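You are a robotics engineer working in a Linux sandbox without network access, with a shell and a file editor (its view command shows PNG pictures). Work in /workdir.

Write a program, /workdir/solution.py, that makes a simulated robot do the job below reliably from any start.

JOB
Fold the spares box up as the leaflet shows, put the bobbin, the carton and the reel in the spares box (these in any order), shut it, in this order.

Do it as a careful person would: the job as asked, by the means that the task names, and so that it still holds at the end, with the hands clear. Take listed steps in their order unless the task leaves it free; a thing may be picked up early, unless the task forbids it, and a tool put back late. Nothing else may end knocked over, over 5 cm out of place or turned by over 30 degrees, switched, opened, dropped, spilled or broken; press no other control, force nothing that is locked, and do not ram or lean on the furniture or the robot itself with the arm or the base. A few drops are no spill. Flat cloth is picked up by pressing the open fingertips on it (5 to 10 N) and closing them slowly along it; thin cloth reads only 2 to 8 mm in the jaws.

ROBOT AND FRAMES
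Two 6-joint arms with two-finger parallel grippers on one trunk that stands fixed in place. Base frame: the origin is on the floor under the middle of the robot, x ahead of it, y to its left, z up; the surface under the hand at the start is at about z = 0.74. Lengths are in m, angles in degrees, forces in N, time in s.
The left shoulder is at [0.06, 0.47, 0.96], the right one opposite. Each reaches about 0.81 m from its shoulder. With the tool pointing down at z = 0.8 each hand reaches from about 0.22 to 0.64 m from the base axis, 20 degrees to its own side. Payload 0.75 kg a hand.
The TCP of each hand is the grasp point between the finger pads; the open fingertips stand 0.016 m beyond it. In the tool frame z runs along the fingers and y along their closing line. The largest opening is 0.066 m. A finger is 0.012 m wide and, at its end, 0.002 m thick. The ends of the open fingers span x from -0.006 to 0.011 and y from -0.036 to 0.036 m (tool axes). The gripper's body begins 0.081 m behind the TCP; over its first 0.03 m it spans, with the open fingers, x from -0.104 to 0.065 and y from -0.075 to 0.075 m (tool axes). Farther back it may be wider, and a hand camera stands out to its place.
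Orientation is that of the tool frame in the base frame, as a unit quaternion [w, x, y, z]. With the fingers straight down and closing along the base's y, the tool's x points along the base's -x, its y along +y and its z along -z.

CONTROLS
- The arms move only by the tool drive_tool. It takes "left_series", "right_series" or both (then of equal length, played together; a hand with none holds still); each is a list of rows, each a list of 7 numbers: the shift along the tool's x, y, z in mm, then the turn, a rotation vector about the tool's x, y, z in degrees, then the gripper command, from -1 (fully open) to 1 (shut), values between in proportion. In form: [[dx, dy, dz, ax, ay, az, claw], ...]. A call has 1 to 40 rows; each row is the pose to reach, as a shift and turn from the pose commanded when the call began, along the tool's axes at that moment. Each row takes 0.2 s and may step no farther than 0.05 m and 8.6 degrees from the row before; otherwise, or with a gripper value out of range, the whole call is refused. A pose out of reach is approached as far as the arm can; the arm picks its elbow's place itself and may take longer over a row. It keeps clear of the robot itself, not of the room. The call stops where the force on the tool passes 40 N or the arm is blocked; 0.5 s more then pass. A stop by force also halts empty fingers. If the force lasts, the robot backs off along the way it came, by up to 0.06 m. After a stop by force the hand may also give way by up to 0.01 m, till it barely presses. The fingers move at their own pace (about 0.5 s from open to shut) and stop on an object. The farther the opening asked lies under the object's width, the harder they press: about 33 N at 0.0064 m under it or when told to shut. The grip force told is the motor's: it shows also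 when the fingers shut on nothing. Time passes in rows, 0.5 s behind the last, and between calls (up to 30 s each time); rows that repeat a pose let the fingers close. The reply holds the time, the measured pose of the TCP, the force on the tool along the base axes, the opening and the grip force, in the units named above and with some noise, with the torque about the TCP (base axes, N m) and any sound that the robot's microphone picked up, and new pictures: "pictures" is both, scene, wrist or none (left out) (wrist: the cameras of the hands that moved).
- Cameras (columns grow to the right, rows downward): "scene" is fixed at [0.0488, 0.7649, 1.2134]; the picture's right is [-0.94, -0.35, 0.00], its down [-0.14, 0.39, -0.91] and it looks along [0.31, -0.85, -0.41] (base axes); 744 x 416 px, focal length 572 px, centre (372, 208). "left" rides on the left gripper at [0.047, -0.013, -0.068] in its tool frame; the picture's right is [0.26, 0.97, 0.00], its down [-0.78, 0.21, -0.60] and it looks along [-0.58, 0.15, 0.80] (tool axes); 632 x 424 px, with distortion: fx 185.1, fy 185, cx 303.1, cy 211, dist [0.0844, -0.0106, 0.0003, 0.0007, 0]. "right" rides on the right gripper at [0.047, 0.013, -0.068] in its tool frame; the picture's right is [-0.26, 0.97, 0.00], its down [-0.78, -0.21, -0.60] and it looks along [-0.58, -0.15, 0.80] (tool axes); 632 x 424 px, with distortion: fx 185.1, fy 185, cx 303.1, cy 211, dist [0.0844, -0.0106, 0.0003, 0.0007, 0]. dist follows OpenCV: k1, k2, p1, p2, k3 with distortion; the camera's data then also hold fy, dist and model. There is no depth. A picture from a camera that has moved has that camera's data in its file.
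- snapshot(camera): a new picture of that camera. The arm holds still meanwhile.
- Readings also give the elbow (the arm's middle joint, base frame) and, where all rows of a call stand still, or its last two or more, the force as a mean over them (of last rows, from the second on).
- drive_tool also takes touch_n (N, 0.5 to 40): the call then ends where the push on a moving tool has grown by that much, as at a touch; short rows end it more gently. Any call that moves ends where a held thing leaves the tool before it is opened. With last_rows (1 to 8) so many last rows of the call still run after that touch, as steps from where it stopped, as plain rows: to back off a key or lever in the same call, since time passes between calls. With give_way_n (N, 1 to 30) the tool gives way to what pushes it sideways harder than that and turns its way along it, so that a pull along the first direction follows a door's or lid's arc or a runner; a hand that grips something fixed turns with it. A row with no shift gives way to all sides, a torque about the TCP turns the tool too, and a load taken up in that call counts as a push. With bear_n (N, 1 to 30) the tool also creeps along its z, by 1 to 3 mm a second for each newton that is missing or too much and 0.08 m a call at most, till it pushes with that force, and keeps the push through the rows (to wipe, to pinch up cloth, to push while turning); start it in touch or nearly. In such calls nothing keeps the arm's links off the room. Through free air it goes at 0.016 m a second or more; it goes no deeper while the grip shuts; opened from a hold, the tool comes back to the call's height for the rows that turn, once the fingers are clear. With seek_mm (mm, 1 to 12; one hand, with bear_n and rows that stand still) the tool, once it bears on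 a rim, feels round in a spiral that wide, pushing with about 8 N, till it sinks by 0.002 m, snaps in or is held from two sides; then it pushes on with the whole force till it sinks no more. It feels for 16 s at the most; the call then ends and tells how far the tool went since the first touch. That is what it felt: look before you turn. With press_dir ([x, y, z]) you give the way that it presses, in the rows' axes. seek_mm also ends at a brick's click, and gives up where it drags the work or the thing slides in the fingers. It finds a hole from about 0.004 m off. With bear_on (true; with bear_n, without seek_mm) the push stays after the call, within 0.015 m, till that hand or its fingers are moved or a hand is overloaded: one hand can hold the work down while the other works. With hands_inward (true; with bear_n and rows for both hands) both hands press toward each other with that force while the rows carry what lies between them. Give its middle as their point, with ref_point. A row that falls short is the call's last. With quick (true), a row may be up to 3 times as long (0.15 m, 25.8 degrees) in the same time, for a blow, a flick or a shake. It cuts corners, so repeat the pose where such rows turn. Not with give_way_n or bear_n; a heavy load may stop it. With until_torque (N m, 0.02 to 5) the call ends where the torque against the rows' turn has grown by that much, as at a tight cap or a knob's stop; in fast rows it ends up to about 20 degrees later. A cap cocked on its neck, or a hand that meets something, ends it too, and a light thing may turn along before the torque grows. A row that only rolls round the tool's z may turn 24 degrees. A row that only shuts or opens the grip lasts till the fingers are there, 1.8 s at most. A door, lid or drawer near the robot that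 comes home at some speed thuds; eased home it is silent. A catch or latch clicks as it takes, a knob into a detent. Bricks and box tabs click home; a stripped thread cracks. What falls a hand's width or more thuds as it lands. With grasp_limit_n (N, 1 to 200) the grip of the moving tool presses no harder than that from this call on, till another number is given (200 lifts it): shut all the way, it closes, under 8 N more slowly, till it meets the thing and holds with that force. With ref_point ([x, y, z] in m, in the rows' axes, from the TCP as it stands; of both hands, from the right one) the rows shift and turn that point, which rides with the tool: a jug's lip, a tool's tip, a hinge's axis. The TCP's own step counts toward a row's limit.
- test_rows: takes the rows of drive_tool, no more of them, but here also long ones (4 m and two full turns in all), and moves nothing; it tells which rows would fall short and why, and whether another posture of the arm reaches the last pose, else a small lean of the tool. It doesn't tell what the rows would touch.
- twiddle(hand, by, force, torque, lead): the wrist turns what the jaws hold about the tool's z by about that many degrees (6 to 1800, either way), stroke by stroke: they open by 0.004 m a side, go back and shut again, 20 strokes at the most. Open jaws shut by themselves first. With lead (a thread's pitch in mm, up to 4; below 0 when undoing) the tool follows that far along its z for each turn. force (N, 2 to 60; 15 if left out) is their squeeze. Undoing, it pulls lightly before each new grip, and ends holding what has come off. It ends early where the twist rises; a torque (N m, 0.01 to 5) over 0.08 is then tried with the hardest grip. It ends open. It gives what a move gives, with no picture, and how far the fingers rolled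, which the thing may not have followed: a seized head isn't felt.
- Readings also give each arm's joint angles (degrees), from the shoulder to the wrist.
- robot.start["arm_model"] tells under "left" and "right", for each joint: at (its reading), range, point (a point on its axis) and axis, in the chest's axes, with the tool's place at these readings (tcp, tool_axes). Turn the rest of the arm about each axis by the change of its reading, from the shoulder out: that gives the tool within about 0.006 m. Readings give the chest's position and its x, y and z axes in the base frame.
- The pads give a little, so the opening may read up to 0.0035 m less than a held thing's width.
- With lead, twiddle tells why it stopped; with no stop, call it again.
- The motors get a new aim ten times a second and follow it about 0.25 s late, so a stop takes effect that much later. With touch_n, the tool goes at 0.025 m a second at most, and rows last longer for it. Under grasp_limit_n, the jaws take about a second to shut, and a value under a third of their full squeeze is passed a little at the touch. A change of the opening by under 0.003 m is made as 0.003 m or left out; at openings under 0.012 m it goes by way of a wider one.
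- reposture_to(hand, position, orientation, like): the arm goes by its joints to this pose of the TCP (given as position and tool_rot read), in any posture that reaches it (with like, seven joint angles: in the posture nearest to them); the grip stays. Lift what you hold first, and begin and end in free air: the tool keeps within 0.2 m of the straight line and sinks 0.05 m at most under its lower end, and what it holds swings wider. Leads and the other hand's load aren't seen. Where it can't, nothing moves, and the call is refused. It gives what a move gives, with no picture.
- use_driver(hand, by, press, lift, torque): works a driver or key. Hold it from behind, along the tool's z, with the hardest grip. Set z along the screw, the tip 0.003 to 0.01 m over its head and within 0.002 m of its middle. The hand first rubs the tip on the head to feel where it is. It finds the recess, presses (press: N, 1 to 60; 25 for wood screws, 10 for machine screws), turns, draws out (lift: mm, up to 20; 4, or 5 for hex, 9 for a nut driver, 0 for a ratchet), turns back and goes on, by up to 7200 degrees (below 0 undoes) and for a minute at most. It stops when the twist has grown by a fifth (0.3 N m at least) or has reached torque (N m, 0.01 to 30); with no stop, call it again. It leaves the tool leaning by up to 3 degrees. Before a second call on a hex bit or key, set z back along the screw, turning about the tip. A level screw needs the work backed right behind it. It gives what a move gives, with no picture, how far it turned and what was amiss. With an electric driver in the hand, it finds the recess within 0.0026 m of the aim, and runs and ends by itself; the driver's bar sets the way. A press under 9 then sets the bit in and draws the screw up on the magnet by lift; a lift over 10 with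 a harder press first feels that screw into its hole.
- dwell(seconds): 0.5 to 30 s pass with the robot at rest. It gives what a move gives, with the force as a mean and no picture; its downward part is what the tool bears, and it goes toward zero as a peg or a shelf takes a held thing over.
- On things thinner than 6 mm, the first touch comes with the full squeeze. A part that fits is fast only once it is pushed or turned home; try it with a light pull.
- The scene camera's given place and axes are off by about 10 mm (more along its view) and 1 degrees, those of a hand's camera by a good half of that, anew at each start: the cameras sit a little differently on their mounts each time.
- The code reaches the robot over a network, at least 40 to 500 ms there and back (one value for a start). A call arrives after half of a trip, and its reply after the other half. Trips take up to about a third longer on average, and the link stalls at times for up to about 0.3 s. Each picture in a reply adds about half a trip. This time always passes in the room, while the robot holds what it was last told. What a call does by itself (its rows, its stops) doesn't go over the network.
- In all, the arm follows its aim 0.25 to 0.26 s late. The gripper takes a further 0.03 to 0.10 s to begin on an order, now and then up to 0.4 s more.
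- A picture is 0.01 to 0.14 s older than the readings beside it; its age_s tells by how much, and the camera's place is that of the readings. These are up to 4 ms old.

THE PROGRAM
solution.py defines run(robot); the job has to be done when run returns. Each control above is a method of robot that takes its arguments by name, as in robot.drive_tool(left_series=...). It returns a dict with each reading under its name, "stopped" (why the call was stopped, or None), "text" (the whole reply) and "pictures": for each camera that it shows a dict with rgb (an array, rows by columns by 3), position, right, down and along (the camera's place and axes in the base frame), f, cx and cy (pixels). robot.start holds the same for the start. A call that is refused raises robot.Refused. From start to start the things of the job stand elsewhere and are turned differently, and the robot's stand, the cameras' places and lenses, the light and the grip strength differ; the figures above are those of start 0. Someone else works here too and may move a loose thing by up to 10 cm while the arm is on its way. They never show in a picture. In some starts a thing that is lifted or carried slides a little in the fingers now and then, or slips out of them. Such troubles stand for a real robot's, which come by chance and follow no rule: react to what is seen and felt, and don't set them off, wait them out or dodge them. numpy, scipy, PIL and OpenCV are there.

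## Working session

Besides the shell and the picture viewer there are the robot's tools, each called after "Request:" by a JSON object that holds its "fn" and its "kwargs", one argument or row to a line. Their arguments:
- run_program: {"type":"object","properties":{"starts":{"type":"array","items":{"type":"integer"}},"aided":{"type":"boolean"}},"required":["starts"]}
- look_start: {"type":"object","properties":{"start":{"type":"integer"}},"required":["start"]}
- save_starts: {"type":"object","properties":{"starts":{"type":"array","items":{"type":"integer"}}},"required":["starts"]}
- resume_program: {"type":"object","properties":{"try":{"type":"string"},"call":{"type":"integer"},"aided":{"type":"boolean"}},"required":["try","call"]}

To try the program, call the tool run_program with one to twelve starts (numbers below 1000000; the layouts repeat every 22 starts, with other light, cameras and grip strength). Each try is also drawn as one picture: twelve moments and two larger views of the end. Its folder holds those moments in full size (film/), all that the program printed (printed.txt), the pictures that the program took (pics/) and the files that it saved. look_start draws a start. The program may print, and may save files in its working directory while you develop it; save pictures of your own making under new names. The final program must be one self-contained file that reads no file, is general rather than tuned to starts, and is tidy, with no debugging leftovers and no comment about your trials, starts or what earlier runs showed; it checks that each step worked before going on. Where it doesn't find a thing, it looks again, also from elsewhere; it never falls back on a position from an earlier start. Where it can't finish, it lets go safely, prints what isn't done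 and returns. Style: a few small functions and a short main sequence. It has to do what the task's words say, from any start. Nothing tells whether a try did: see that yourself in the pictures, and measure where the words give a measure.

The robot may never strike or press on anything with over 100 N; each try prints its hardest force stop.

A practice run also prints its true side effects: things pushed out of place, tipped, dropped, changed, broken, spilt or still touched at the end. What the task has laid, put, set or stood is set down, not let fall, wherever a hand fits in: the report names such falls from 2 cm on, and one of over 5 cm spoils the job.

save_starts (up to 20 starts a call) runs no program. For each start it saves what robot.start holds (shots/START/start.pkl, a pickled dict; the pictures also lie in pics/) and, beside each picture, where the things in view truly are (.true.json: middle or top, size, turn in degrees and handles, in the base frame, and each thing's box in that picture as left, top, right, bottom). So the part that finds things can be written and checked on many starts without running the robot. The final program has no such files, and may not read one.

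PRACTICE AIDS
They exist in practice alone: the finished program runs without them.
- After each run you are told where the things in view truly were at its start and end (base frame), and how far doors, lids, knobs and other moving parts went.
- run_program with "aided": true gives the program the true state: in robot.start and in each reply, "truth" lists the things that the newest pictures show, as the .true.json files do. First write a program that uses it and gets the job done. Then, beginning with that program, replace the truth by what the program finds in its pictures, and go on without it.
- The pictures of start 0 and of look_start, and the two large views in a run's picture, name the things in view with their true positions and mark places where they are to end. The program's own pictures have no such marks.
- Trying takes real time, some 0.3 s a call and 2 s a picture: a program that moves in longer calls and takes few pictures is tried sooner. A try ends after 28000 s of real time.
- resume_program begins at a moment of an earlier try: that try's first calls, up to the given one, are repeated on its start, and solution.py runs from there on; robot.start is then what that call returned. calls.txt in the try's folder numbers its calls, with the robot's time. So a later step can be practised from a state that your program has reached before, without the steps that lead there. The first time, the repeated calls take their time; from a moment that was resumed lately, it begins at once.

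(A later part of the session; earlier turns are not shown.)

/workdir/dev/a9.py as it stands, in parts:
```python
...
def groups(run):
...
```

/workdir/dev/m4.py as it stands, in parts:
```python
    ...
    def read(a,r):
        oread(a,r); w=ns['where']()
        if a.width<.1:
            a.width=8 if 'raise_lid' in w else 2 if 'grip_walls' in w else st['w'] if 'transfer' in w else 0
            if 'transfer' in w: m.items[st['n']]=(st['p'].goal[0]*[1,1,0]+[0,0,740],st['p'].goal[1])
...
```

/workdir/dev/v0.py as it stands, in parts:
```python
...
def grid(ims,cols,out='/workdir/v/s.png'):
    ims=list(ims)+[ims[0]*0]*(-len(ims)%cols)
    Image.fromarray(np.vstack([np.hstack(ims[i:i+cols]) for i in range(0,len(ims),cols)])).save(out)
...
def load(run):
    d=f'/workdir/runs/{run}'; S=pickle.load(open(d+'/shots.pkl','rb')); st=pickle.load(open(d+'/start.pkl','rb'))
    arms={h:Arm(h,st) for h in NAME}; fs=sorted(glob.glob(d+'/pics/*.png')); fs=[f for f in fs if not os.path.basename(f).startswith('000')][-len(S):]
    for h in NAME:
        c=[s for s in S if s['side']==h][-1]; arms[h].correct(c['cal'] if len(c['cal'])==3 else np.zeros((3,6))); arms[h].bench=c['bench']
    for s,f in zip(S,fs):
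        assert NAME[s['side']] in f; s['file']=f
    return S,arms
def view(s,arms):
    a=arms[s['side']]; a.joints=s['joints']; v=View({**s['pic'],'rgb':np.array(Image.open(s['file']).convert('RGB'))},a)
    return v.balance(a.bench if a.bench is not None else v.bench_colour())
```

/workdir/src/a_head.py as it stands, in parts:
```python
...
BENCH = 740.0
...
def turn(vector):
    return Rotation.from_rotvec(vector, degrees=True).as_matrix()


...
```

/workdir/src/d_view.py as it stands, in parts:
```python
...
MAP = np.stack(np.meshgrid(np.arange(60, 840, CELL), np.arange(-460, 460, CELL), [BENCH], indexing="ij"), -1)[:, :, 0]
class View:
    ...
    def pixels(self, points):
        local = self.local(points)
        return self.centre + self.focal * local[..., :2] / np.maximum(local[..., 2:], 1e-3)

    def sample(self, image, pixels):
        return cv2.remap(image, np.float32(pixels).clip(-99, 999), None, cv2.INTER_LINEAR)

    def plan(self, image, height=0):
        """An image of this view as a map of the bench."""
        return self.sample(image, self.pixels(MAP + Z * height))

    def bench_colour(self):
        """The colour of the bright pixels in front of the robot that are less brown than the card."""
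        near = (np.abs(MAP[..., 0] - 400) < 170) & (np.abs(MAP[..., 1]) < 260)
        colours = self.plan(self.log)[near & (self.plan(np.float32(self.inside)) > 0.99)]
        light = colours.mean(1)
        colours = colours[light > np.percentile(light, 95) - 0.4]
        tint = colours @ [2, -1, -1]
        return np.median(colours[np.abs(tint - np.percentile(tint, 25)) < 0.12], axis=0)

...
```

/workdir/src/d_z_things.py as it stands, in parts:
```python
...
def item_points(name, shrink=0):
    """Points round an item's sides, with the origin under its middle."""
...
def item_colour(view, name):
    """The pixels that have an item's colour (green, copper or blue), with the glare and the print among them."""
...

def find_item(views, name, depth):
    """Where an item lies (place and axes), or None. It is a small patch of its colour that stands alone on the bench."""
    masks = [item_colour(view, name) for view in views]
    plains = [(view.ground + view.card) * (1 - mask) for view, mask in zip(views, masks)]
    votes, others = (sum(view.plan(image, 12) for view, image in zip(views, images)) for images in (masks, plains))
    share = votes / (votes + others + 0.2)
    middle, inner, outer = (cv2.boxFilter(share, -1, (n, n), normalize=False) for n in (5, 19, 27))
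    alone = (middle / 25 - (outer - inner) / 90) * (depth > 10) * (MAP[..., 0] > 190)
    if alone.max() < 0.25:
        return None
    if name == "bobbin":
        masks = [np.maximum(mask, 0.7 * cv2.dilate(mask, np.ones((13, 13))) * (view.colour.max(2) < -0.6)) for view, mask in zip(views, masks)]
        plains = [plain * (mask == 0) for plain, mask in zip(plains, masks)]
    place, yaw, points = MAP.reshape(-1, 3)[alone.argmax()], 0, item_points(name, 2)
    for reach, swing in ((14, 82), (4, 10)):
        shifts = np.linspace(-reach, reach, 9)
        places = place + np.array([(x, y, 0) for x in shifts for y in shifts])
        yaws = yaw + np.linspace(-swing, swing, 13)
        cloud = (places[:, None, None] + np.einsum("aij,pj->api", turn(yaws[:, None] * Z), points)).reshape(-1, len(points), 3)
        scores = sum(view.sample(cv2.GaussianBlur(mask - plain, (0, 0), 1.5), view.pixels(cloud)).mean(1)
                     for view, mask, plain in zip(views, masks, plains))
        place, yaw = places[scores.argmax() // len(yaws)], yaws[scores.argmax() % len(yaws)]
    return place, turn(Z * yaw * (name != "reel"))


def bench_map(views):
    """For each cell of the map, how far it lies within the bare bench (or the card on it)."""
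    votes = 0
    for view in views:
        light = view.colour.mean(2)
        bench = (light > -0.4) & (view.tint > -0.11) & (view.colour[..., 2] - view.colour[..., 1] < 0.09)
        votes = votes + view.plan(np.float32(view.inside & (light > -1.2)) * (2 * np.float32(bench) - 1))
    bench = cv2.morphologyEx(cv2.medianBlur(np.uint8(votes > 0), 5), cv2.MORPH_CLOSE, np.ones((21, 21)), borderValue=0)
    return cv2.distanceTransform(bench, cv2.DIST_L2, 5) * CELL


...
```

```bash
cd /workdir && cat dev/d.py; echo ------; cat dev/m4.py; echo ------; cat dev/a10.py; echo -----; cat dev/a8.py; echo ----; cat b; ls dev runs | head -150
```

```text
# ---- development wrappers (never part of the final program)
import pickle, sys, time, copy, os
MOCK=False; RESUME=None; _SPY=[]
np.set_printoptions(precision=1, suppress=True, linewidth=170)
def log(*a):
    if MOCK: print(*a); return
    with open('log.txt','a') as f: print(*a,file=f)
def truth(r): return {t['name'].replace('spares box ','').replace('lid wing','wing').replace('lid flap','flap'):t for t in r.get('truth',[])}
def t_angles(r): return {k:t['now'] for k,t in truth(r).items() if 'now' in t}
def short(k): return ''.join(w[0] for w in k.split()).upper() if k not in('lid','flap') else k
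def t_box(r):
    T=truth(r); a=[];b=[]
    for k,p in (('left side',(0,76.3)),('right side',(0,-76.3)),('front wall',(-66.4,0)),('back wall',(66.6,0))):
        if k in T: a.append(p); b.append(T[k]['pivot'][:2])
    if len(a)<2: return None
    a=np.array(a); b=np.array(b)*1000; A=a-a.mean(0); Bb=b-b.mean(0)
    yaw=np.degrees(np.arctan2((A[:,0]*Bb[:,1]-A[:,1]*Bb[:,0]).sum(),(A*Bb).sum())); B=turn(Z*yaw)
    return Box.lying(*(b.mean(0)-B[:2,:2]@a.mean(0)),yaw,t_angles(r))
def ints(v): return ' '.join(str(int(round(c))) for c in v)
class Spy:
    def __init__(s,robot): s.robot=robot; s.start=robot.start; s.Refused=robot.Refused; s.n=0; s.r=robot.start; s.shots=[]; s.an={}; s.rig=None; s.gauge=np.zeros(3); s.states=[]; s.count=0; s.skip=0; s.k={}; s.servo=[]
    def call(s,f,**k):
        if s.__dict__.get('head') and not MOCK: log(s.head); s.head=None
        r=getattr(s.robot,f)(**k); s.n+=1; s.time=r.get('time_s',s.__dict__.get('time'))
        if f!='snapshot': s.r=r; s.k=k
        elif not MOCK:
            h=LEFT if k['camera']=='left' else RIGHT
            s.shots.append(dict(n=s.n,side=h,pic={a:b for a,b in r['pictures'][k['camera']].items() if a!='rgb'},joints=s.rig.arms[h].joints,gap=s.rig.arms[h].gap,truth=r.get('truth',[])+s.r.get('truth',[]),tag=where(),box=s.rig.box.__dict__.copy(),cal=s.rig.arms[h].errors,bench=s.rig.bench.get(h)))
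            pickle.dump(s.shots,open('shots.pkl','wb'))
        return r
    def drive_tool(s,**k): return s.call('drive_tool',**k)
    def dwell(s,**k): return s.call('dwell',**k)
    def snapshot(s,**k): return s.call('snapshot',**k)
def where():
    f=sys._getframe(1); out=[]
    while f:
        n=f.f_code.co_name
        if n in('run','achieve'): break
        if n not in('call','snapshot','views','note','_note','move','<listcomp>','<lambda>','where','drive_tool','_track','push'): out.append(n)
        f=f.f_back
    return '<'.join(out[:2])
_old_note=Rig.note
def _note(g,r):
    _old_note(g,r); s=g.robot
    hands=[h for h in NAME if NAME[h]+'_series' in s.k]
    if MOCK:
        if s.robot.rep: print(s.n,where(),hands,s.robot.rep)
        return
    msg=f"{s.n} t{r['time_s']:.0f} {where()}"
    for h in hands:
        a=g.arms[h]; s.servo.append(dict(n=s.n,side=h,tag=where(),aim=a.aim-a.offsets,cmd=a.inverse(*a.command,a.joints)[0],q=a.joints,heading=a.heading,force=a.force,rows=s.k[NAME[h]+'_series'][-3:]))
    pickle.dump(s.servo,open('servo.pkl','wb'))
    for h in hands:
        a=g.arms[h]; msg+=f" {a.name[0]}:e[{ints(g.box.axes.T@(a.pose()[0]-a.aimed()[0]))}]F[{ints(g.box.axes.T@r[a.name+'_force'])}]w{a.width:.1f}"
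    b=t_box(r)
    if b and 'spares box' in truth(r):
        d=b.spot-g.box.spot-s.gauge; tilt=truth(r)['spares box']['tilt']
        if np.abs(d[:2]).max()>2.4 or abs(d[2])>1.4 or tilt: msg+=f" box[{ints(d)}]"+(f" tilt{tilt}" if tilt else '')
    an={short(k):round(v) for k,v in t_angles(r).items()}; an.update({k:tuple(int(round(c*1000)) for c in t['centre'])+(round(t['yaw']),t['tilt']) for k,t in truth(r).items() if k in SIZES})
    ch={k:v for k,v in an.items() if np.abs(np.subtract(v,s.an.get(k,0))).max()>2}; s.an.update(ch)
    log(msg,' '.join(f'{k}={v}'.replace(' ','') for k,v in ch.items()),(r['stopped'] or '')[:110])
    for l in r['text'].split('\n'):
        if l.strip() and not l.startswith(('time_s','left_','right_','chest','stopped','left joints','right joints','stops so')): log('   ',l[:200])
Rig.note=_note
_old_init=Rig.__init__
def _init(g,robot):
    s=Spy(robot); _old_init(g,s); s.rig=g; _SPY[:]=[s]
    if MOCK: return
    pickle.dump({k:v for k,v in robot.start.items() if k!='pictures'},open('start.pkl','wb'))
    if RESUME:
        st=min([x for r in ([RESUME] if isinstance(RESUME,str) else RESUME) for x in pickle.load(open('/workdir/runs/%s/states.pkl'%r,'rb'))],key=lambda x:abs(x['time']-robot.start['time_s'])); log('resume',st['n'],st['time'],robot.start['time_s'])
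        s.n,s.skip,s.gauge=st['n'],st['count'],st['gauge']; g.box=Box(**st['box']); g.items,g.bench=st['items'],st['bench']; g.depth,g.lane,g.near=st.get('lane',(np.full(MAP.shape[:2],99.),25,LEFT))
        for h in NAME: g.arms[h].__dict__.update(st['arms'][h])
Rig.__init__=_init
_old_achieve=achieve
def achieve(g,step,*a,**k):
    s=g.robot; s.count+=1
    if s.count<=s.skip: return
    n0=s.n; s.head=f"== {step.__name__} {' '.join(map(str,a))} (resume at {s.n}) spot {ints(g.box.spot)}"
    out=_old_achieve(g,step,*a,**k)
    if MOCK or s.n==n0: return out
    if step.__name__=='survey':
        b=t_box(s.r)
        if b: s.gauge=b.spot-g.box.spot; log('lane',g.lane,'edge',bench_edge(g.depth),'gauge',s.gauge,'items',{n:ints(p[0][:2]) for n,p in g.items.items()})
    s.states.append(copy.deepcopy(dict(n=s.n,time=s.time,count=s.count,gauge=s.gauge,box=g.box.__dict__,items=g.items,bench=g.bench,lane=(g.depth,g.lane,g.near),arms={h:a.__dict__ for h,a in g.arms.items()}))); pickle.dump(s.states,open('states.pkl','wb'))
    return out
_old_track=track; _old_fit=fit; _fits=[]
def fit(*a):
    out=_old_fit(*a); _fits.append(out[1]); return out
def track(g,views,expected):
    s=g.robot; before=g.box.spot; del _fits[:]
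    try: _old_track(g,views,expected)
    finally:
        s.shots[-1]['expected']=expected; s.shots[-1]['nviews']=len(views); s.shots[-1]['after']=g.box.__dict__.copy()
        b=t_box(s.r); msg=f"  see {_fits} d[{ints(g.box.spot-before)}]"
        if b: msg+=f" err{(g.box.spot+s.gauge-b.spot).round(1)} "+' '.join(f"{short(k)}:{g.box.angles.get(k,0):.0f}/{v:.0f}" for k,v in b.angles.items() if k in expected or abs(g.box.angles.get(k,0)-v)>8)
        else: msg+=' '+' '.join(f"{short(k)}:{g.box.angles.get(k,0):.0f}" for k in expected)
        log(msg)
_old_print=print
def print(*a,**k):
    _old_print(*a,**k)
    if 'file' not in k and not MOCK: log('PRINT',*a)
_old_find=find_item
def find_item(views,name):
    out=_old_find(views,name); s=_SPY[0]; t=None
    for sh in s.shots[-len(views):]: t=truth({'truth':sh['truth'][::-1]}).get(name) or t
    if t:
        if not out: log(f'  item {name} not found in {len(views)} views')
        else:
            e=out[0][:2]+s.gauge[:2]-np.array(t['centre'][:2])*1000; ey=(turn_of(out[1])[2]+s.gauge[2]-t['yaw']+90)%180-90 if name!='reel' else 0
            if len(views)==1 or np.abs(e).max()>7 or abs(ey)>20: log(f'  item {name} n{len(views)} err[{ints(e)} {ey:.0f}]')
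    elif out and len(views)==1: log(f'  item {name} at {ints(out[0][:2])}')
    return out
_old_T=Transfer.__init__
def _T(p,rig,name,side,places):
    t=time.time(); _old_T(p,rig,name,side,places)
    if not MOCK: log(f"  plan {name} {ints(p.start[0][:2])} tilt{np.degrees(np.arcsin(p.grasp[2,0])):.0f} gy{np.degrees(np.arctan2(p.grasp[0,1],p.grasp[1,1])):.0f} way{p.way} -> {ints(p.goal[0][:2])} {turn_of(p.goal[1])[2]:.0f} {time.time()-t:.0f}s")
Transfer.__init__=_T

def fine(rig,tag):
    a=t_angles(rig.robot.r); f,w,i=(a.get(k,0) for k in ('front wall','wall top','inner wall'))
    d=lambda t: np.array([-cos(t),sin(t)]); p=np.array([-66.4,1.5])+45.6*d(f)+6.5*d(f+w)+45.7*d(f+w+i)
    log(f'      FINE {tag}: FW{f} WT{w} IW{i} tab u{p[0]:.1f} z{p[1]:.1f}', ' '.join(f"{A.name[0]}:e{(rig.box.axes.T@(A.pose()[0]-A.aimed()[0])).round(1)}" for A in rig.arms.values()))
------
import sys,time; sys.path.insert(0,'/workdir/dev')
from m2 import *
def go(k):
    ns,m,T=load(k); Box=ns['Box']; turn=ns['turn']; ints=ns['ints']; m.leaf=max(610,*(T[n]['centre'][0]*1000+50 for n in ns['SIZES']))
    m.items={n:(np.r_[np.array(T[n]['centre'][:2])*1000,740],turn([0,0,T[n]['yaw']*(n!='reel')])) for n in ns['SIZES']}
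    ns['Rig'].views=lambda g,sides=0:[]; ns['search']=lambda *a:Box.lying(*m.pose); ns['calibrate']=lambda *a:(Box.lying(*m.pose),True)
    def track(g,v,e): g.box=g.box.folded({k:(a if a!=12 else 20 if k in g.box.angles else 0) for k,a in e.items()})
    E=185 if k%22 in(4,9,11,13,14,15,16,17) else 240 if k%22 in (2,18,19,20) else 288; MAP=ns['MAP']; ns['bench_map']=lambda v:np.maximum(np.minimum(E-MAP[...,1],MAP[...,0]-215),0)
    ns['track']=track; ns['find_item']=lambda v,n:m.items[n]
    st={}; oread=ns['Arm'].read; out=[]
    def read(a,r):
        oread(a,r); w=ns['where']()
        if a.width<.1:
            a.width=8 if 'raise_lid' in w else 2 if 'grip_walls' in w else st['w'] if 'transfer' in w else 0
            if 'transfer' in w: m.items[st['n']]=(st['p'].goal[0]*[1,1,0]+[0,0,740],st['p'].goal[1])
    ns['Arm'].read=read; TR=ns['Transfer']
    def Transfer(rig,name,side,places):
        t=time.time(); p=TR(rig,name,side,places); st.update(p=p,n=name,w=ns['SIZES'][name][int(abs(p.grasp[1,1])>.7)]-1)
        g=p.goal[0] if p.goal[0][2]<741 else rig.box.local(p.goal[0])
        out.append(f"{name[:3]} w{st['w']+1} t{np.degrees(np.arcsin(p.grasp[2,0])):.0f}{'S'*int(abs(p.grasp[0,1]*p.grasp[1,1])>.1)} r{p.way}>({ints(g[:2])})"); return p
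    ns['Transfer']=Transfer
    if len(sys.argv)>2: exec(sys.argv[2])
    ns['run'](m); print(k,ints(m.pose),round(m.t),' | '.join(out),flush=True)
for k in eval(sys.argv[1]): go(k)
------
import sys; sys.path.insert(0,'dev'); A=sys.argv[1:]; __name__='x'
exec(open('dev/a9.py').read())
R={}
for run in A:
    Gs,arms,g=groups(run); known={}; depth=None
    for G in Gs:
        true_items(G,g,known); vs=[view(s,arms) for s in G]
        if depth is None: depth=bench_map(vs)
        for name,(p,yaw) in known.items():
            if len(G)==1:
                tcp=vs[0].arm.true(vs[0].joints+vs[0].arm.offsets,vs[0].arm.footing); 
                if np.linalg.norm(tcp[0]+tcp[1][:,2]*67-p)>25: continue
            f=find_item(vs,name,depth); r=R.setdefault((name,len(G)),[])
            if not f: r.append([np.nan]*3); 
            else:
                e=np.r_[(f[0]-p)[:2],((turn_of(f[1])[2]-yaw+90)%180-90)*(name!='reel')]; r.append(e)
            if (not f and len(G)!=2) or f and (np.abs(e[:2]).max()>(5 if len(G)==1 else 16) or len(G)==1 and abs(e[2])>10): print(run,G[0]['n'],len(G),name,p[:2].round(),f and e.round())
for k,r in sorted(R.items()):
    r=np.array(r); ok=~np.isnan(r[:,0]); d=np.hypot(*r[ok,:2].T); print(k,len(r),'missed',(~ok).sum(),'pos 50/90/max',np.percentile(d,[50,90,100]).round(1),'yaw>20:',(np.abs(r[ok,2])>20).sum())
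-----
import sys; sys.path.insert(0,'dev')
exec(open('dev/v0.py').read())
ims=[]
for a in sys.argv[1:]:
    run,n=a.split(':'); S,arms=load(run); s=[s for s in S if s['n']==int(n)][0]; v=view(s,arms)
    im=np.uint8(np.clip(np.exp(v.log)-8,0,255)).copy(); m=item_colour(v,'bobbin')>0; im2=im.copy(); im2[m]=(255,0,255)
    cv2.putText(im,a,(2,14),0,.5,(255,255,0)); ims+=[im,im2]
grid(ims,2)
----
#!/bin/bash
cd /workdir; python3 - "$@" <<'P'
import sys,glob,ast
fs=sorted(glob.glob('src/*.py'))+sys.argv[1:]
s='\n\n\n'.join(open(f).read().strip('\n') for f in fs)+'\n'; ast.parse(s); open('solution.py','w').write(s)
P
dev:
a1.py
a10.py
a2.py
a3.py
a4.py
a5.py
a6.py
a7.py
a8.py
a9.py
arm2.py
base.py
cam4.pkl
cams.pkl
d.py
e1.py
e10.py
e11.py
e12.py
e13.py
e14.py
e15.py
e16.py
e17.py
e18.py
e2.py
e3.py
e4.py
e5.py
e6.py
e7.py
e8.py
e9.py
f1.py
fing.py
fit0.py
fit1.py
fit2.py
fit3.py
fits.pkl
geo.py
h.py
kin.py
m2.py
m3.py
m4.py
m5.py
main0.py
mock.py
ops.py
q5.py
rect.py
t1.py
t10.py
t11.py
t12.py
t13.py
t14.py
t2.py
t3.py
t4.py
t5.py
t6.py
t7.py
t8.py
t9.py
tops.py
v0.py
x1.py
x2.py
x3.py
x4.py

runs:
003_start12
004_start2
005_start20
006_start20
007_start20
008_start20
009_start20
010_start20
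011_start20
012_start20
013_start20
014_start20
015_start20
016_start20
017_start20
018_start20
019_start20
020_start20
021_start20
022_start20
023_start20
024_start20
025_start20
026_start20
027_start20
028_start20
029_start20
030_start20
031_start20
032_start20
033_start20
034_start20
035_start20
036_start20
037_start20
038_start10
038_start12
038_start14
038_start4
039_start0
039_start12
039_start20
039_start9
040_start0
040_start12
040_start20
040_start5
040_start7
040_start9
041_start0
041_start12
041_start5
041_start9
042_start5
043_start5
044_start1
044_start11
044_start16
044_start21
044_start3
044_start9
045_start1
046_start21
047_start1
047_start11
047_start13
047_start16
047_start3
047_start9
```

```bash
cd /workdir && cat dev/a9.py; echo ----; cat dev/v0.py; echo; cat dev/m2.py; cp -r src src_old3; ls -la runs/047_start1 | head -20; du -sh runs; df -h . | tail -1
```

```text
"""item detection test set: crops of truth places"""
import sys; sys.path.insert(0,'dev')
exec(open('dev/v0.py').read())
def groups(run):
    S,arms=load(run); st=pickle.load(open(f'/workdir/runs/{run}/states.pkl','rb')); g=st[0]['gauge']
    out=[S[:12]]; i=12
    while i<len(S):
        t=S[i]['tag']
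        if t.startswith('approach'): out.append(S[i:i+1]); i+=1
        elif t.startswith(('check','locate')): out.append(S[i:i+2]); i+=2
        else: i+=1
    return out,arms,g
def true_items(G,g,known):
    for s in G[::-1]:
        for k,t in t_things(s).items():
            if k in SIZES: known[k]=(np.r_[np.array(t['centre'][:2])*1000-g[:2],740+(3 if t['centre'][2]>.7505 or k=='carton' and t['centre'][2]>.7495 else 0)],t['yaw']-g[2])
    return known
if __name__=='__main__':
    ims=[]
    for run in sys.argv[2:]:
        Gs,arms,g=groups(run); known={}
        for G in Gs:
            true_items(G,g,known); name=sys.argv[1]
            if name not in known or not (len(G)==1 or G is Gs[1] or G is Gs[-2]): continue
            for s in G:
                v=view(s,arms); p=known[name][0]; c=v.pixels(p+Z*9)
                if not(30<c[0]<600 and 30<c[1]<390): continue
                im=np.uint8(np.clip(np.exp(v.log)-8,0,255)); im=cv2.getRectSubPix(im,(80,80),tuple(map(float,c))); 
                m=cv2.getRectSubPix(item_colour(v,name),(80,80),tuple(map(float,c)))>.5
                im2=im.copy(); im2[m]=(255,0,255); ims.append(np.vstack([im,im2]))
    ims=ims[::max(1,len(ims)//56)][:56]
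    grid([cv2.resize(i,None,fx=1.3,fy=1.3) for i in ims],14)
----
import sys,pickle,json,glob,time,os
from PIL import Image
for f in ('a_head','b_arm','c_box','d_view','d_z_things'): exec(open(f'/workdir/src/{f}.py').read())
np.set_printoptions(precision=2, suppress=True, linewidth=170)
def draw(v,box,scale=1,extra=None):
    im=np.uint8(np.clip((np.exp(v.log)-8),0,255)).copy()
    im=cv2.resize(im,None,fx=scale,fy=scale,interpolation=cv2.INTER_CUBIC if scale>1 else cv2.INTER_AREA)
    for b,col in ((extra,(0,255,255)),(box,(255,0,0))):
        if b is None: continue
        for p in b.solids().values():
            h=v.hull(p)
            if len(h): cv2.polylines(im,[np.int32(((v.pixels(h)+.5)*scale-.5)*16)],True,col,1,cv2.LINE_AA,4)
    return im
def grid(ims,cols,out='/workdir/v/s.png'):
    ims=list(ims)+[ims[0]*0]*(-len(ims)%cols)
    Image.fromarray(np.vstack([np.hstack(ims[i:i+cols]) for i in range(0,len(ims),cols)])).save(out)
def t_things(sh): return {t['name'].replace('spares box ','').replace('lid wing','wing').replace('lid flap','flap'):t for t in sh['truth'][::-1]}
def t_box(T):
    a=[];b=[]
    for k,p in (('left side',(0,76.3)),('right side',(0,-76.3)),('front wall',(-66.4,0)),('back wall',(66.6,0))):
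        if k in T: a.append(p); b.append(T[k]['pivot'][:2])
    if len(a)<2: return None
    a=np.array(a); b=np.array(b)*1000; A=a-a.mean(0); Bb=b-b.mean(0)
    yaw=np.degrees(np.arctan2((A[:,0]*Bb[:,1]-A[:,1]*Bb[:,0]).sum(),(A*Bb).sum())); B=turn(Z*yaw)
    return Box.lying(*(b.mean(0)-B[:2,:2]@a.mean(0)),yaw,{k:t['now'] for k,t in T.items() if 'now' in t})
def load(run):
    d=f'/workdir/runs/{run}'; S=pickle.load(open(d+'/shots.pkl','rb')); st=pickle.load(open(d+'/start.pkl','rb'))
    arms={h:Arm(h,st) for h in NAME}; fs=sorted(glob.glob(d+'/pics/*.png')); fs=[f for f in fs if not os.path.basename(f).startswith('000')][-len(S):]
    for h in NAME:
        c=[s for s in S if s['side']==h][-1]; arms[h].correct(c['cal'] if len(c['cal'])==3 else np.zeros((3,6))); arms[h].bench=c['bench']
    for s,f in zip(S,fs):
        assert NAME[s['side']] in f; s['file']=f
    return S,arms
def view(s,arms):
    a=arms[s['side']]; a.joints=s['joints']; v=View({**s['pic'],'rgb':np.array(Image.open(s['file']).convert('RGB'))},a)
    return v.balance(a.bench if a.bench is not None else v.bench_colour())

import sys; sys.path.insert(0,'/workdir/dev')
from mock import *
import json,glob
def layout(k):
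    T={t['name']:t for f in glob.glob(f'/workdir/shots/{k}/pics/*.true.json') for t in json.load(open(f))['things']}
    return T
def load(k,leaf=610):
    ns={'__name__':'sol'}; exec(open('/workdir/solution.py').read(),ns); ns['MOCK']=True; A=ns['Arm']; A.STIFFNESS=1e15; A.LAG=0; A.SAG=0
    T=layout(k); b=T['spares box']; pose=(b['centre'][0]*1000,b['centre'][1]*1000,b['yaw']+90)
    m=Mock(ns,k,pose,leaf); return ns,m,T
if __name__=='__main__':
    for k in eval(sys.argv[1]):
        ns,m,T=load(k); print('==',k,np.round(m.pose)); Box=ns['Box']; m.leaf=max(610,*(T[n]['centre'][0]*1000+50 for n in ns['SIZES']))
        ns['Rig'].views=lambda g,sides=0:[]; ns['search']=lambda *a:Box.lying(*m.pose); ns['calibrate']=lambda *a:(Box.lying(*m.pose),True)
        def track(g,v,e): g.box=g.box.folded({k:(a if a!=12 else 20 if k in g.box.angles else 0) for k,a in e.items()})
        ns['track']=track; m.items={n:(np.r_[np.array(T[n]['centre'][:2])*1000,740],ns['turn']([0,0,T[n]['yaw']])) for n in ns['SIZES']}
        ns['find_item']=lambda v,n:m.items[n]
        old=ns['choose_spot']; spots=[]
        def cs(g,xs,need=None,*a,**kw):
            need=need or (lambda i,b:12); s=old(g,xs,need,*a,**kw); it=ns['item_cloud'](g,ns['SIZES']); b=Box.lying(*s)
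            spots.append(ns['ints'](s)+' /%.0f,%.0f'%(min(12,ns['room'](it,b,-164,272 if len(spots)<2 else 248,-78,78),ns['room'](it,b,-68,68,-100,100)),need(it,b))); return s
        ns['choose_spot']=cs
        oread=ns['Arm'].read
        def read(a,r):
            oread(a,r); w=ns['where']()
            if a.width<.1: a.width=8 if 'raise_lid' in w else 2 if 'grip_walls' in w else 29 if 'pick' in w or 'pack' in w or 'bring' in w else 0
        ns['Arm'].read=read
        if len(sys.argv)>2: exec(sys.argv[2])
        ns['run'](m); print('time',round(m.t),spots)
total 5760
drwxr-xr-x  4 agent agent    4096 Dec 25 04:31 .
drwxr-xr-x 71 agent agent    4096 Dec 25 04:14 ..
-rw-r--r--  1 agent agent    8220 Jan  1  1970 calls.txt
drwxr-xr-x  2 agent agent    4096 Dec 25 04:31 film
-rw-r--r--  1 agent agent 1422806 Jan  1  1970 film.png
-rw-r--r--  1 agent agent   23236 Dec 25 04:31 log.txt
drwxr-xr-x  2 agent agent   12288 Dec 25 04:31 pics
-rw-r--r--  1 agent agent     238 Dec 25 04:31 printed.txt
-rw-r--r--  1 agent agent  204769 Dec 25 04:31 servo.pkl
-rw-r--r--  1 agent agent  609123 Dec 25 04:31 shots.pkl
-rw-r--r--  1 agent agent   72095 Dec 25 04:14 solution.py
-rw-r--r--  1 agent agent    6177 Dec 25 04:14 start.pkl
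-rw-r--r--  1 agent agent 3503985 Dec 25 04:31 states.pkl
1.4G	runs
/dev/vda        252G  3.0G   79G   4% /
```

```bash
cd /workdir && time python3 dev/a10.py 047_start1 044_start21 041_start0 2>&1 | tail -40
```

```text
047_start1 55 2 reel [ 381. -204.] [  3. -16.   0.]
047_start1 101 2 reel [ 381. -204.] [  4. -20.   0.]
047_start1 150 2 reel [ 381. -204.] [ -10. -174.    0.]
047_start1 376 2 reel [362.   1.] [  28. -375.    0.]
044_start21 55 2 reel [ 371. -192.] [  3. -24.   0.]
044_start21 157 2 reel [ 371. -192.] [  7. -21.   0.]
044_start21 212 2 reel [ 371. -192.] [  9. -17.   0.]
044_start21 465 2 reel [361.  -3.] [ 141. -375.    0.]
041_start0 325 2 reel [ 266. -219.] [ 105. -111.    0.]
041_start0 350 2 reel [ 266. -219.] [ 104. -111.    0.]
041_start0 372 2 reel [ 266. -219.] [ 104. -111.    0.]
('bobbin', 1) 7 missed 0 pos 50/90/max [1.7 2.  2.1] yaw>20: 0
('bobbin', 2) 60 missed 3 pos 50/90/max [ 3.   9.1 15.3] yaw>20: 16
('bobbin', 12) 3 missed 0 pos 50/90/max [1.7 2.3 2.4] yaw>20: 1
('carton', 1) 3 missed 0 pos 50/90/max [1.7 2.5 2.7] yaw>20: 0
('carton', 2) 60 missed 2 pos 50/90/max [1.  2.  2.4] yaw>20: 0
('carton', 12) 3 missed 0 pos 50/90/max [1.  1.1 1.1] yaw>20: 0
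('reel', 1) 3 missed 0 pos 50/90/max [1.4 1.4 1.4] yaw>20: 0
('reel', 2) 60 missed 0 pos 50/90/max [  6.   37.2 400.7] yaw>20: 0
('reel', 12) 3 missed 0 pos 50/90/max [0.8 2.3 2.7] yaw>20: 0
real	0m28.371s
user	0m27.510s
sys	0m0.879s
```

```bash
cd /workdir && cat > dev/a11.py <<'E'
import sys; sys.path.insert(0,'dev')
exec(open('dev/v0.py').read())
ims=[]; name=sys.argv[1]
for a in sys.argv[2:]:
    run,n=a.split(':'); S,arms=load(run); i=[i for i,s in enumerate(S) if s['n']==int(n)][0]
    for s in S[i:i+2]:
        v=view(s,arms)
        im=np.uint8(np.clip(np.exp(v.log)-8,0,255)).copy(); m=item_colour(v,name)>0; im2=im.copy(); im2[m]=(255,0,255)
        cv2.putText(im,a,(2,14),0,.5,(255,255,0)); ims+=[cv2.resize(x,None,fx=.75,fy=.75) for x in (im,im2)]
grid(ims,4)
E
python3 dev/a11.py reel 047_start1:55 047_start1:150 047_start1:376 041_start0:325
```

```text
(no output)
```

View /workdir/v/s.png

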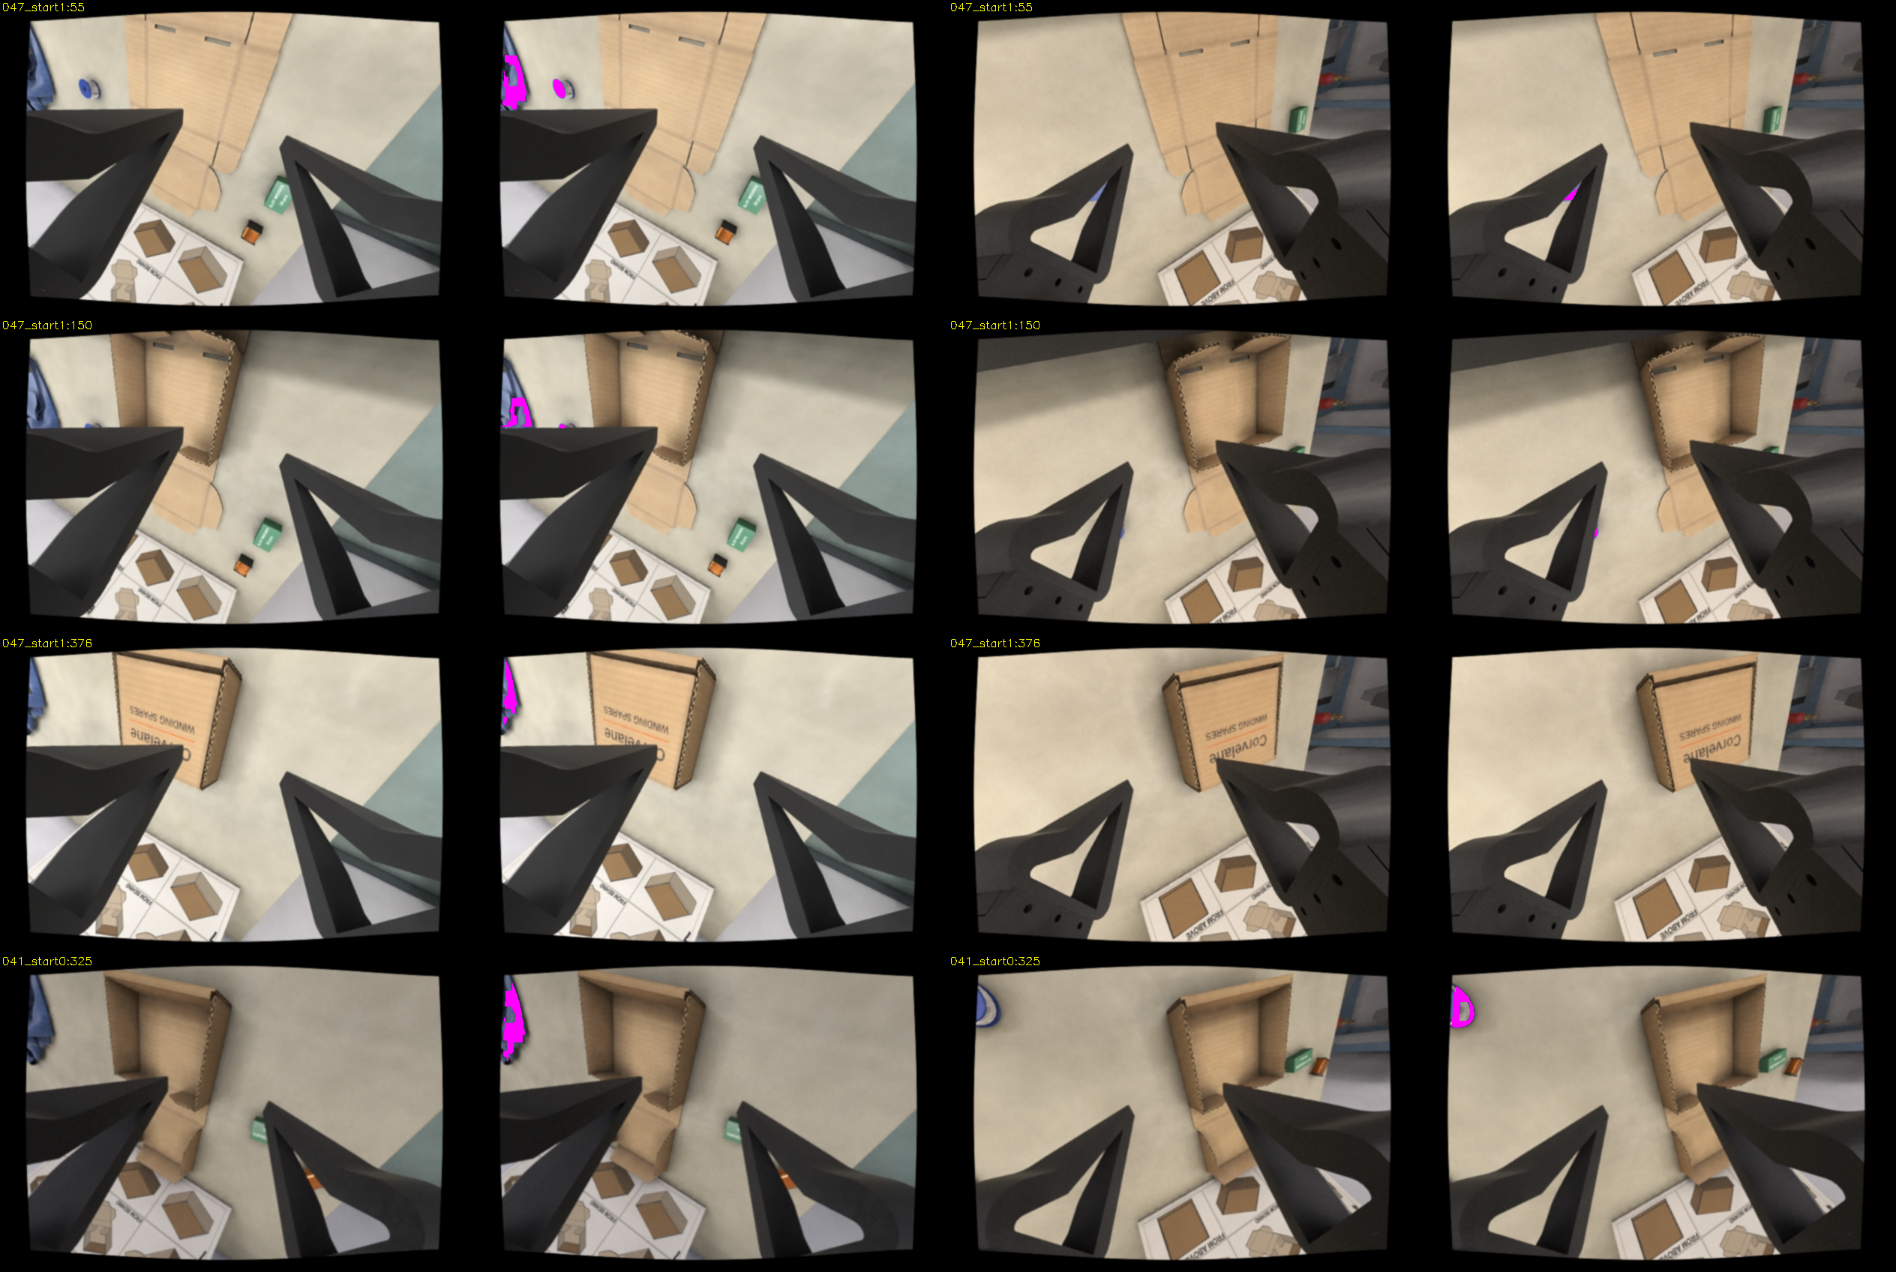

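```bash
cd /workdir && cat > dev/a12.py <<'E'
import sys; sys.path.insert(0,'dev'); A=sys.argv[1:]; __name__='x'
exec(open('dev/a9.py').read())
ims=[]
for run in A:
    Gs,arms,g=groups(run); vs=[view(s,arms) for s in Gs[0]]; d=bench_map(vs)
    w=[v.plan(np.float32(v.inside&(v.colour.mean(2)>-1.2))) for v in vs]
    im=sum(v.plan(np.exp(v.log)-8)*x[...,None] for v,x in zip(vs,w))/(sum(w)[...,None]+1e-3)
    im=np.uint8(np.clip(im,0,255)); im[(d>8)&(d<13)]=(255,0,0); im[(d>28)&(d<33)]=(0,200,0)
    im=cv2.resize(im[::-1,::-1].copy(),None,fx=2,fy=2,interpolation=cv2.INTER_NEAREST); cv2.putText(im,run,(2,14),0,.5,(255,255,0)); ims.append(im)
grid(ims,4)
E
python3 dev/a12.py 047_start1 044_start21 041_start0 047_start3 047_start9 047_start11 047_start13 047_start16 041_start5 041_start12 040_start7 040_start20
```

```text
(no output)
```

View /workdir/v/s.png

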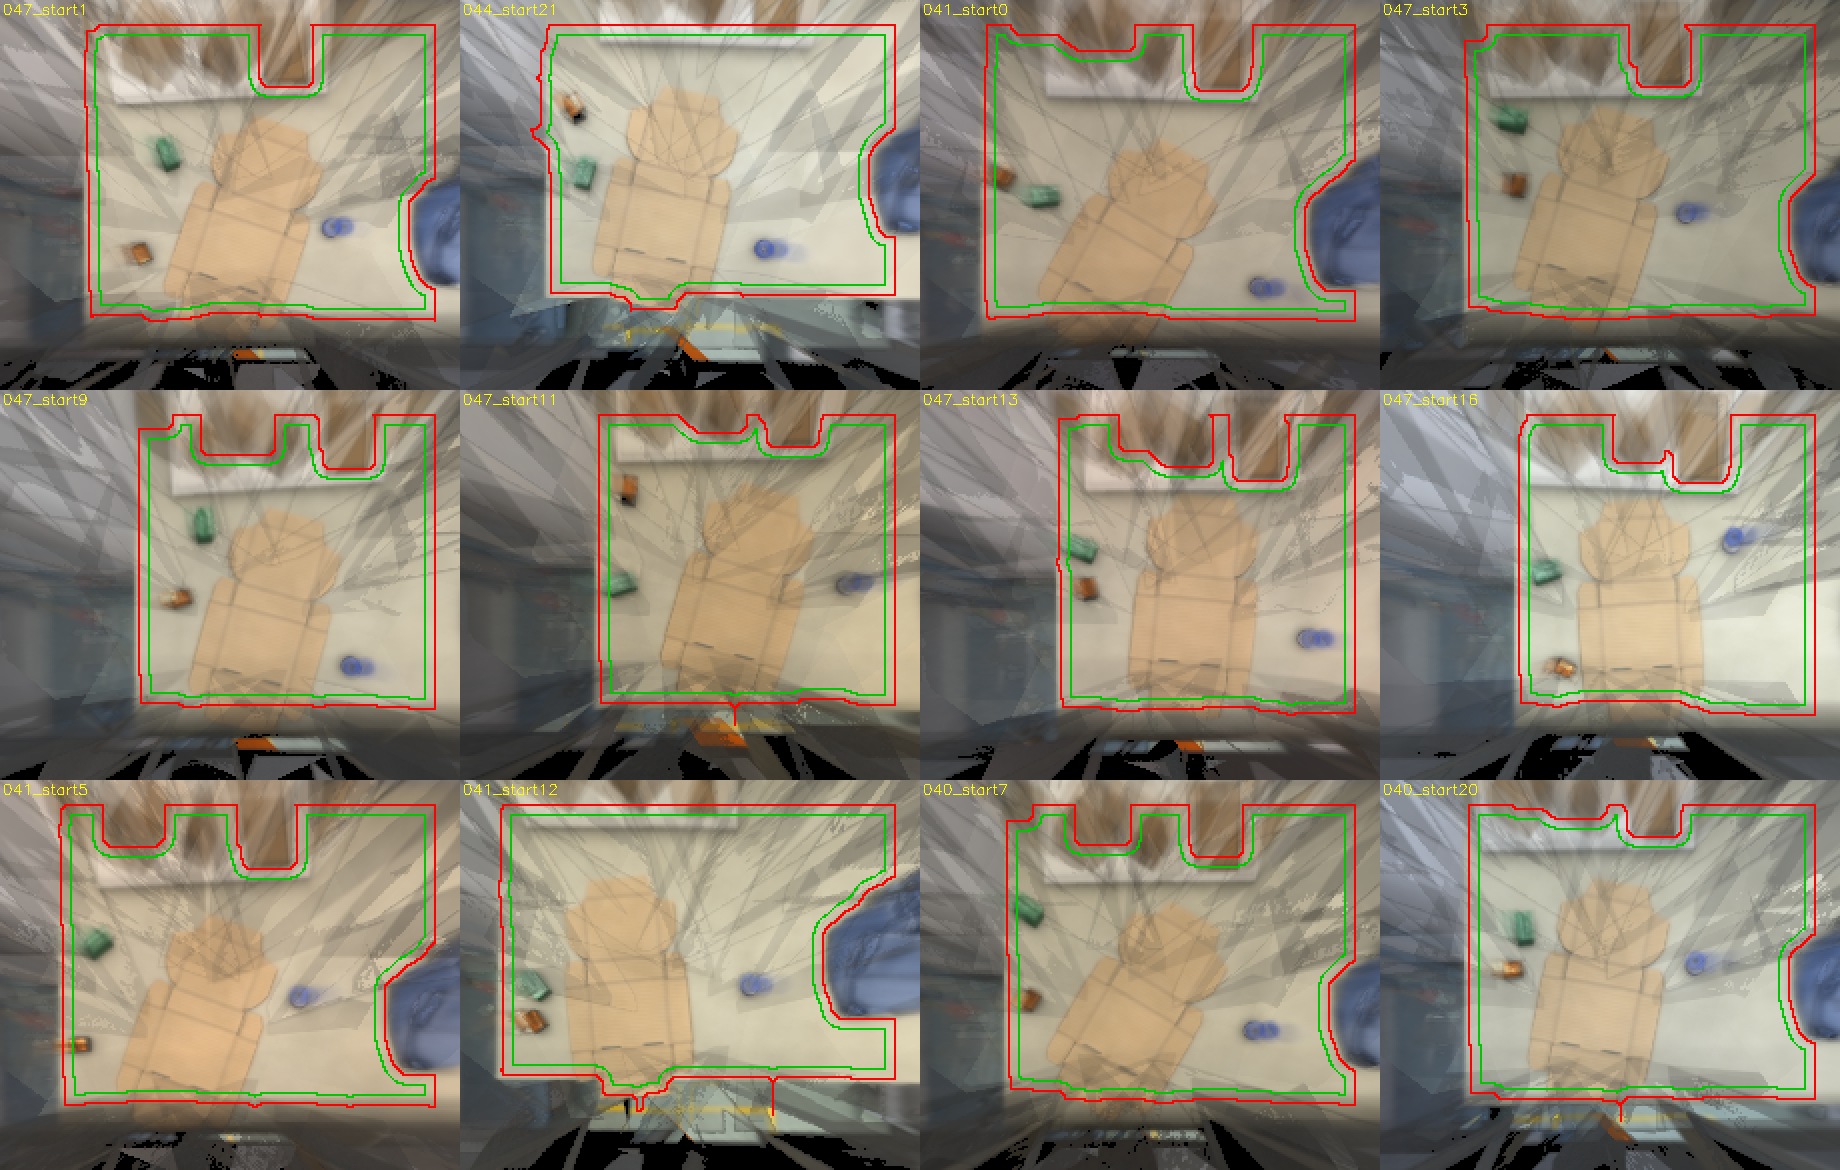

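```bash
cd /workdir && python3 - <<'E'
import re
p='src/d_z_things.py'; s=open(p).read()
old=s[s.index('def find_item'):s.index('def bench_map')]
new='''def find_item(views, name, depth):
    """Where an item lies (place and axes), or None. It is a small patch of its colour that stands alone on the bench."""
    masks = [item_colour(view, name) for view in views]
    plains = [(view.ground + view.card) * (1 - mask) for view, mask in zip(views, masks)]
    votes, others = (sum(view.plan(image, 12) * view.steep(MAP) for view, image in zip(views, images)) for images in (masks, plains))
    share = votes / (votes + others + 0.2)
    middle, inner, outer = (cv2.boxFilter(share, -1, (n, n), normalize=False) for n in (5, 19, 27))
    alone = (middle / 25 - (outer - inner) / 90) * (depth > (30 if name == "reel" else 10)) * (MAP[..., 0] > 190)
    if alone.max() < 0.25:
        return None
    if name == "bobbin":
        masks = [np.maximum(mask, 0.7 * cv2.dilate(mask, np.ones((13, 13))) * (view.colour.max(2) < -0.6)) for view, mask in zip(views, masks)]
        plains = [plain * (mask == 0) for plain, mask in zip(plains, masks)]
    place, yaw, points = MAP.reshape(-1, 3)[alone.argmax()], 0, item_points(name, 2)
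    for reach, swing in ((14, 82), (4, 10)):
        shifts = np.linspace(-reach, reach, 9)
        places = place + np.array([(x, y, 0) for x in shifts for y in shifts])
        yaws = yaw + np.linspace(-swing, swing, 13)
        cloud = (places[:, None, None] + np.einsum("aij,pj->api", turn(yaws[:, None] * Z), points)).reshape(-1, len(points), 3)
        scores = sum(view.sample(cv2.GaussianBlur(mask - plain, (0, 0), 1.5), view.pixels(cloud)).mean(1)
                     for view, mask, plain in zip(views, masks, plains))
        place, yaw = places[scores.argmax() // len(yaws)], yaws[scores.argmax() % len(yaws)]
    return place, turn(Z * yaw * (name != "reel"))


'''
s=s.replace(old,new); open(p,'w').write(s)
p='src/d_view.py'; s=open(p).read()
s=s.replace('''    def bench_colour(self):''','''    def steep(self, points):
        """Whether points on the bench are seen from well above."""
        return np.linalg.norm(points - self.place, axis=-1) < 2.1 * (self.place[2] - BENCH)

    def bench_colour(self):''')
open(p,'w').write(s)
E
(python3 dev/a10.py 047_start1 044_start21 041_start0 047_start3 047_start9 047_start11 > v/o1.txt 2>&1 &  python3 dev/a10.py 047_start13 047_start16 041_start5 041_start12 040_start7 040_start20 > v/o2.txt 2>&1; wait); cat v/o1.txt v/o2.txt
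```

```text
047_start1 55 2 reel [ 381. -204.] [  3. -16.   0.]
047_start1 101 2 reel [ 381. -204.] [  4. -19.   0.]
044_start21 46 2 reel [ 371. -192.] [ -1. -18.   0.]
044_start21 78 2 reel [ 371. -192.] [  2. -16.   0.]
047_start3 290 2 reel [ 407. -154.] [  7. -17.   0.]
047_start11 36 1 bobbin [623. 120.] [ 9. -1.  1.]
047_start11 41 1 bobbin [623. 120.] [ 9. -1.  1.]
('bobbin', 1) 27 missed 0 pos 50/90/max [1.9 3.2 8.9] yaw>20: 0
('bobbin', 2) 107 missed 12 pos 50/90/max [ 3.1  8.5 11.4] yaw>20: 13
('bobbin', 12) 6 missed 0 pos 50/90/max [1.6 2.2 2.3] yaw>20: 1
('carton', 1) 8 missed 0 pos 50/90/max [1.8 2.8 3.1] yaw>20: 0
('carton', 2) 107 missed 2 pos 50/90/max [ 1.   2.5 13.7] yaw>20: 0
('carton', 12) 6 missed 0 pos 50/90/max [1.2 1.9 2. ] yaw>20: 0
('reel', 1) 3 missed 0 pos 50/90/max [1.4 1.4 1.4] yaw>20: 0
('reel', 2) 107 missed 20 pos 50/90/max [ 2.8 10.8 19.4] yaw>20: 0
('reel', 12) 6 missed 0 pos 50/90/max [1.5 6.5 9.8] yaw>20: 0
047_start13 154 2 reel [ 340. -315.] [  3. -17.  -0.]
041_start12 35 2 reel [ 360. -155.] [  1. -18.  -0.]
041_start12 69 2 reel [ 360. -155.] [  1. -18.  -0.]
041_start12 95 2 reel [ 360. -155.] [  2. -18.  -0.]
041_start12 139 2 reel [ 360. -155.] [  1. -18.  -0.]
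041_start12 159 2 reel [ 360. -155.] [  0. -19.  -0.]
041_start12 179 2 reel [ 360. -155.] [  1. -18.  -0.]
041_start12 222 2 reel [ 360. -155.] [  2. -17.  -0.]
041_start12 407 2 carton [422. 301.] [ 40. -11. -61.]
041_start12 410 2 bobbin [353. 301.] [17.  7. -3.]
('bobbin', 1) 11 missed 0 pos 50/90/max [1.6 2.3 2.6] yaw>20: 0
('bobbin', 2) 93 missed 9 pos 50/90/max [ 3.   7.6 18.8] yaw>20: 25
('bobbin', 12) 6 missed 0 pos 50/90/max [1.7 2.1 2.4] yaw>20: 0
('carton', 1) 4 missed 0 pos 50/90/max [1.4 1.9 2. ] yaw>20: 0
('carton', 2) 93 missed 7 pos 50/90/max [ 1.5  2.7 41.8] yaw>20: 4
('carton', 12) 6 missed 0 pos 50/90/max [1.1 1.3 1.5] yaw>20: 0
('reel', 1) 2 missed 0 pos 50/90/max [1.5 2.  2.1] yaw>20: 0
('reel', 2) 93 missed 6 pos 50/90/max [ 8.2 15.1 18.9] yaw>20: 0
('reel', 12) 6 missed 0 pos 50/90/max [2.6 7.4 9. ] yaw>20: 0
```

```bash
cd /workdir && python3 - <<'E'
p='src/d_z_things.py'; s=open(p).read()
s=s.replace('''    place, yaw, points = MAP.reshape(-1, 3)[alone.argmax()], 0, item_points(name, 2)
''','''    place, yaw, points = MAP.reshape(-1, 3)[alone.argmax()], 0, item_points(name, 2)
    if name == "reel":
        points = points[points[:, 2] > 12] + Z
''')
open(p,'w').write(s)
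E
(python3 dev/a10.py 047_start1 044_start21 041_start0 047_start3 047_start9 047_start11 > v/o1.txt 2>&1 &  python3 dev/a10.py 047_start13 047_start16 041_start5 041_start12 040_start7 040_start20 > v/o2.txt 2>&1; wait); grep -h reel v/o1.txt v/o2.txt; python3 dev/a11.py carton 041_start12:407 041_start12:410
```

```text
('reel', 1) 3 missed 0 pos 50/90/max [2.5 2.5 2.5] yaw>20: 0
('reel', 2) 107 missed 20 pos 50/90/max [1.3 2.8 8.2] yaw>20: 0
('reel', 12) 6 missed 0 pos 50/90/max [1.  1.9 2.2] yaw>20: 0
('reel', 1) 2 missed 0 pos 50/90/max [1.7 2.7 3. ] yaw>20: 0
('reel', 2) 93 missed 6 pos 50/90/max [1.9 3.  3.2] yaw>20: 0
('reel', 12) 6 missed 0 pos 50/90/max [1.5 2.5 2.8] yaw>20: 0
```

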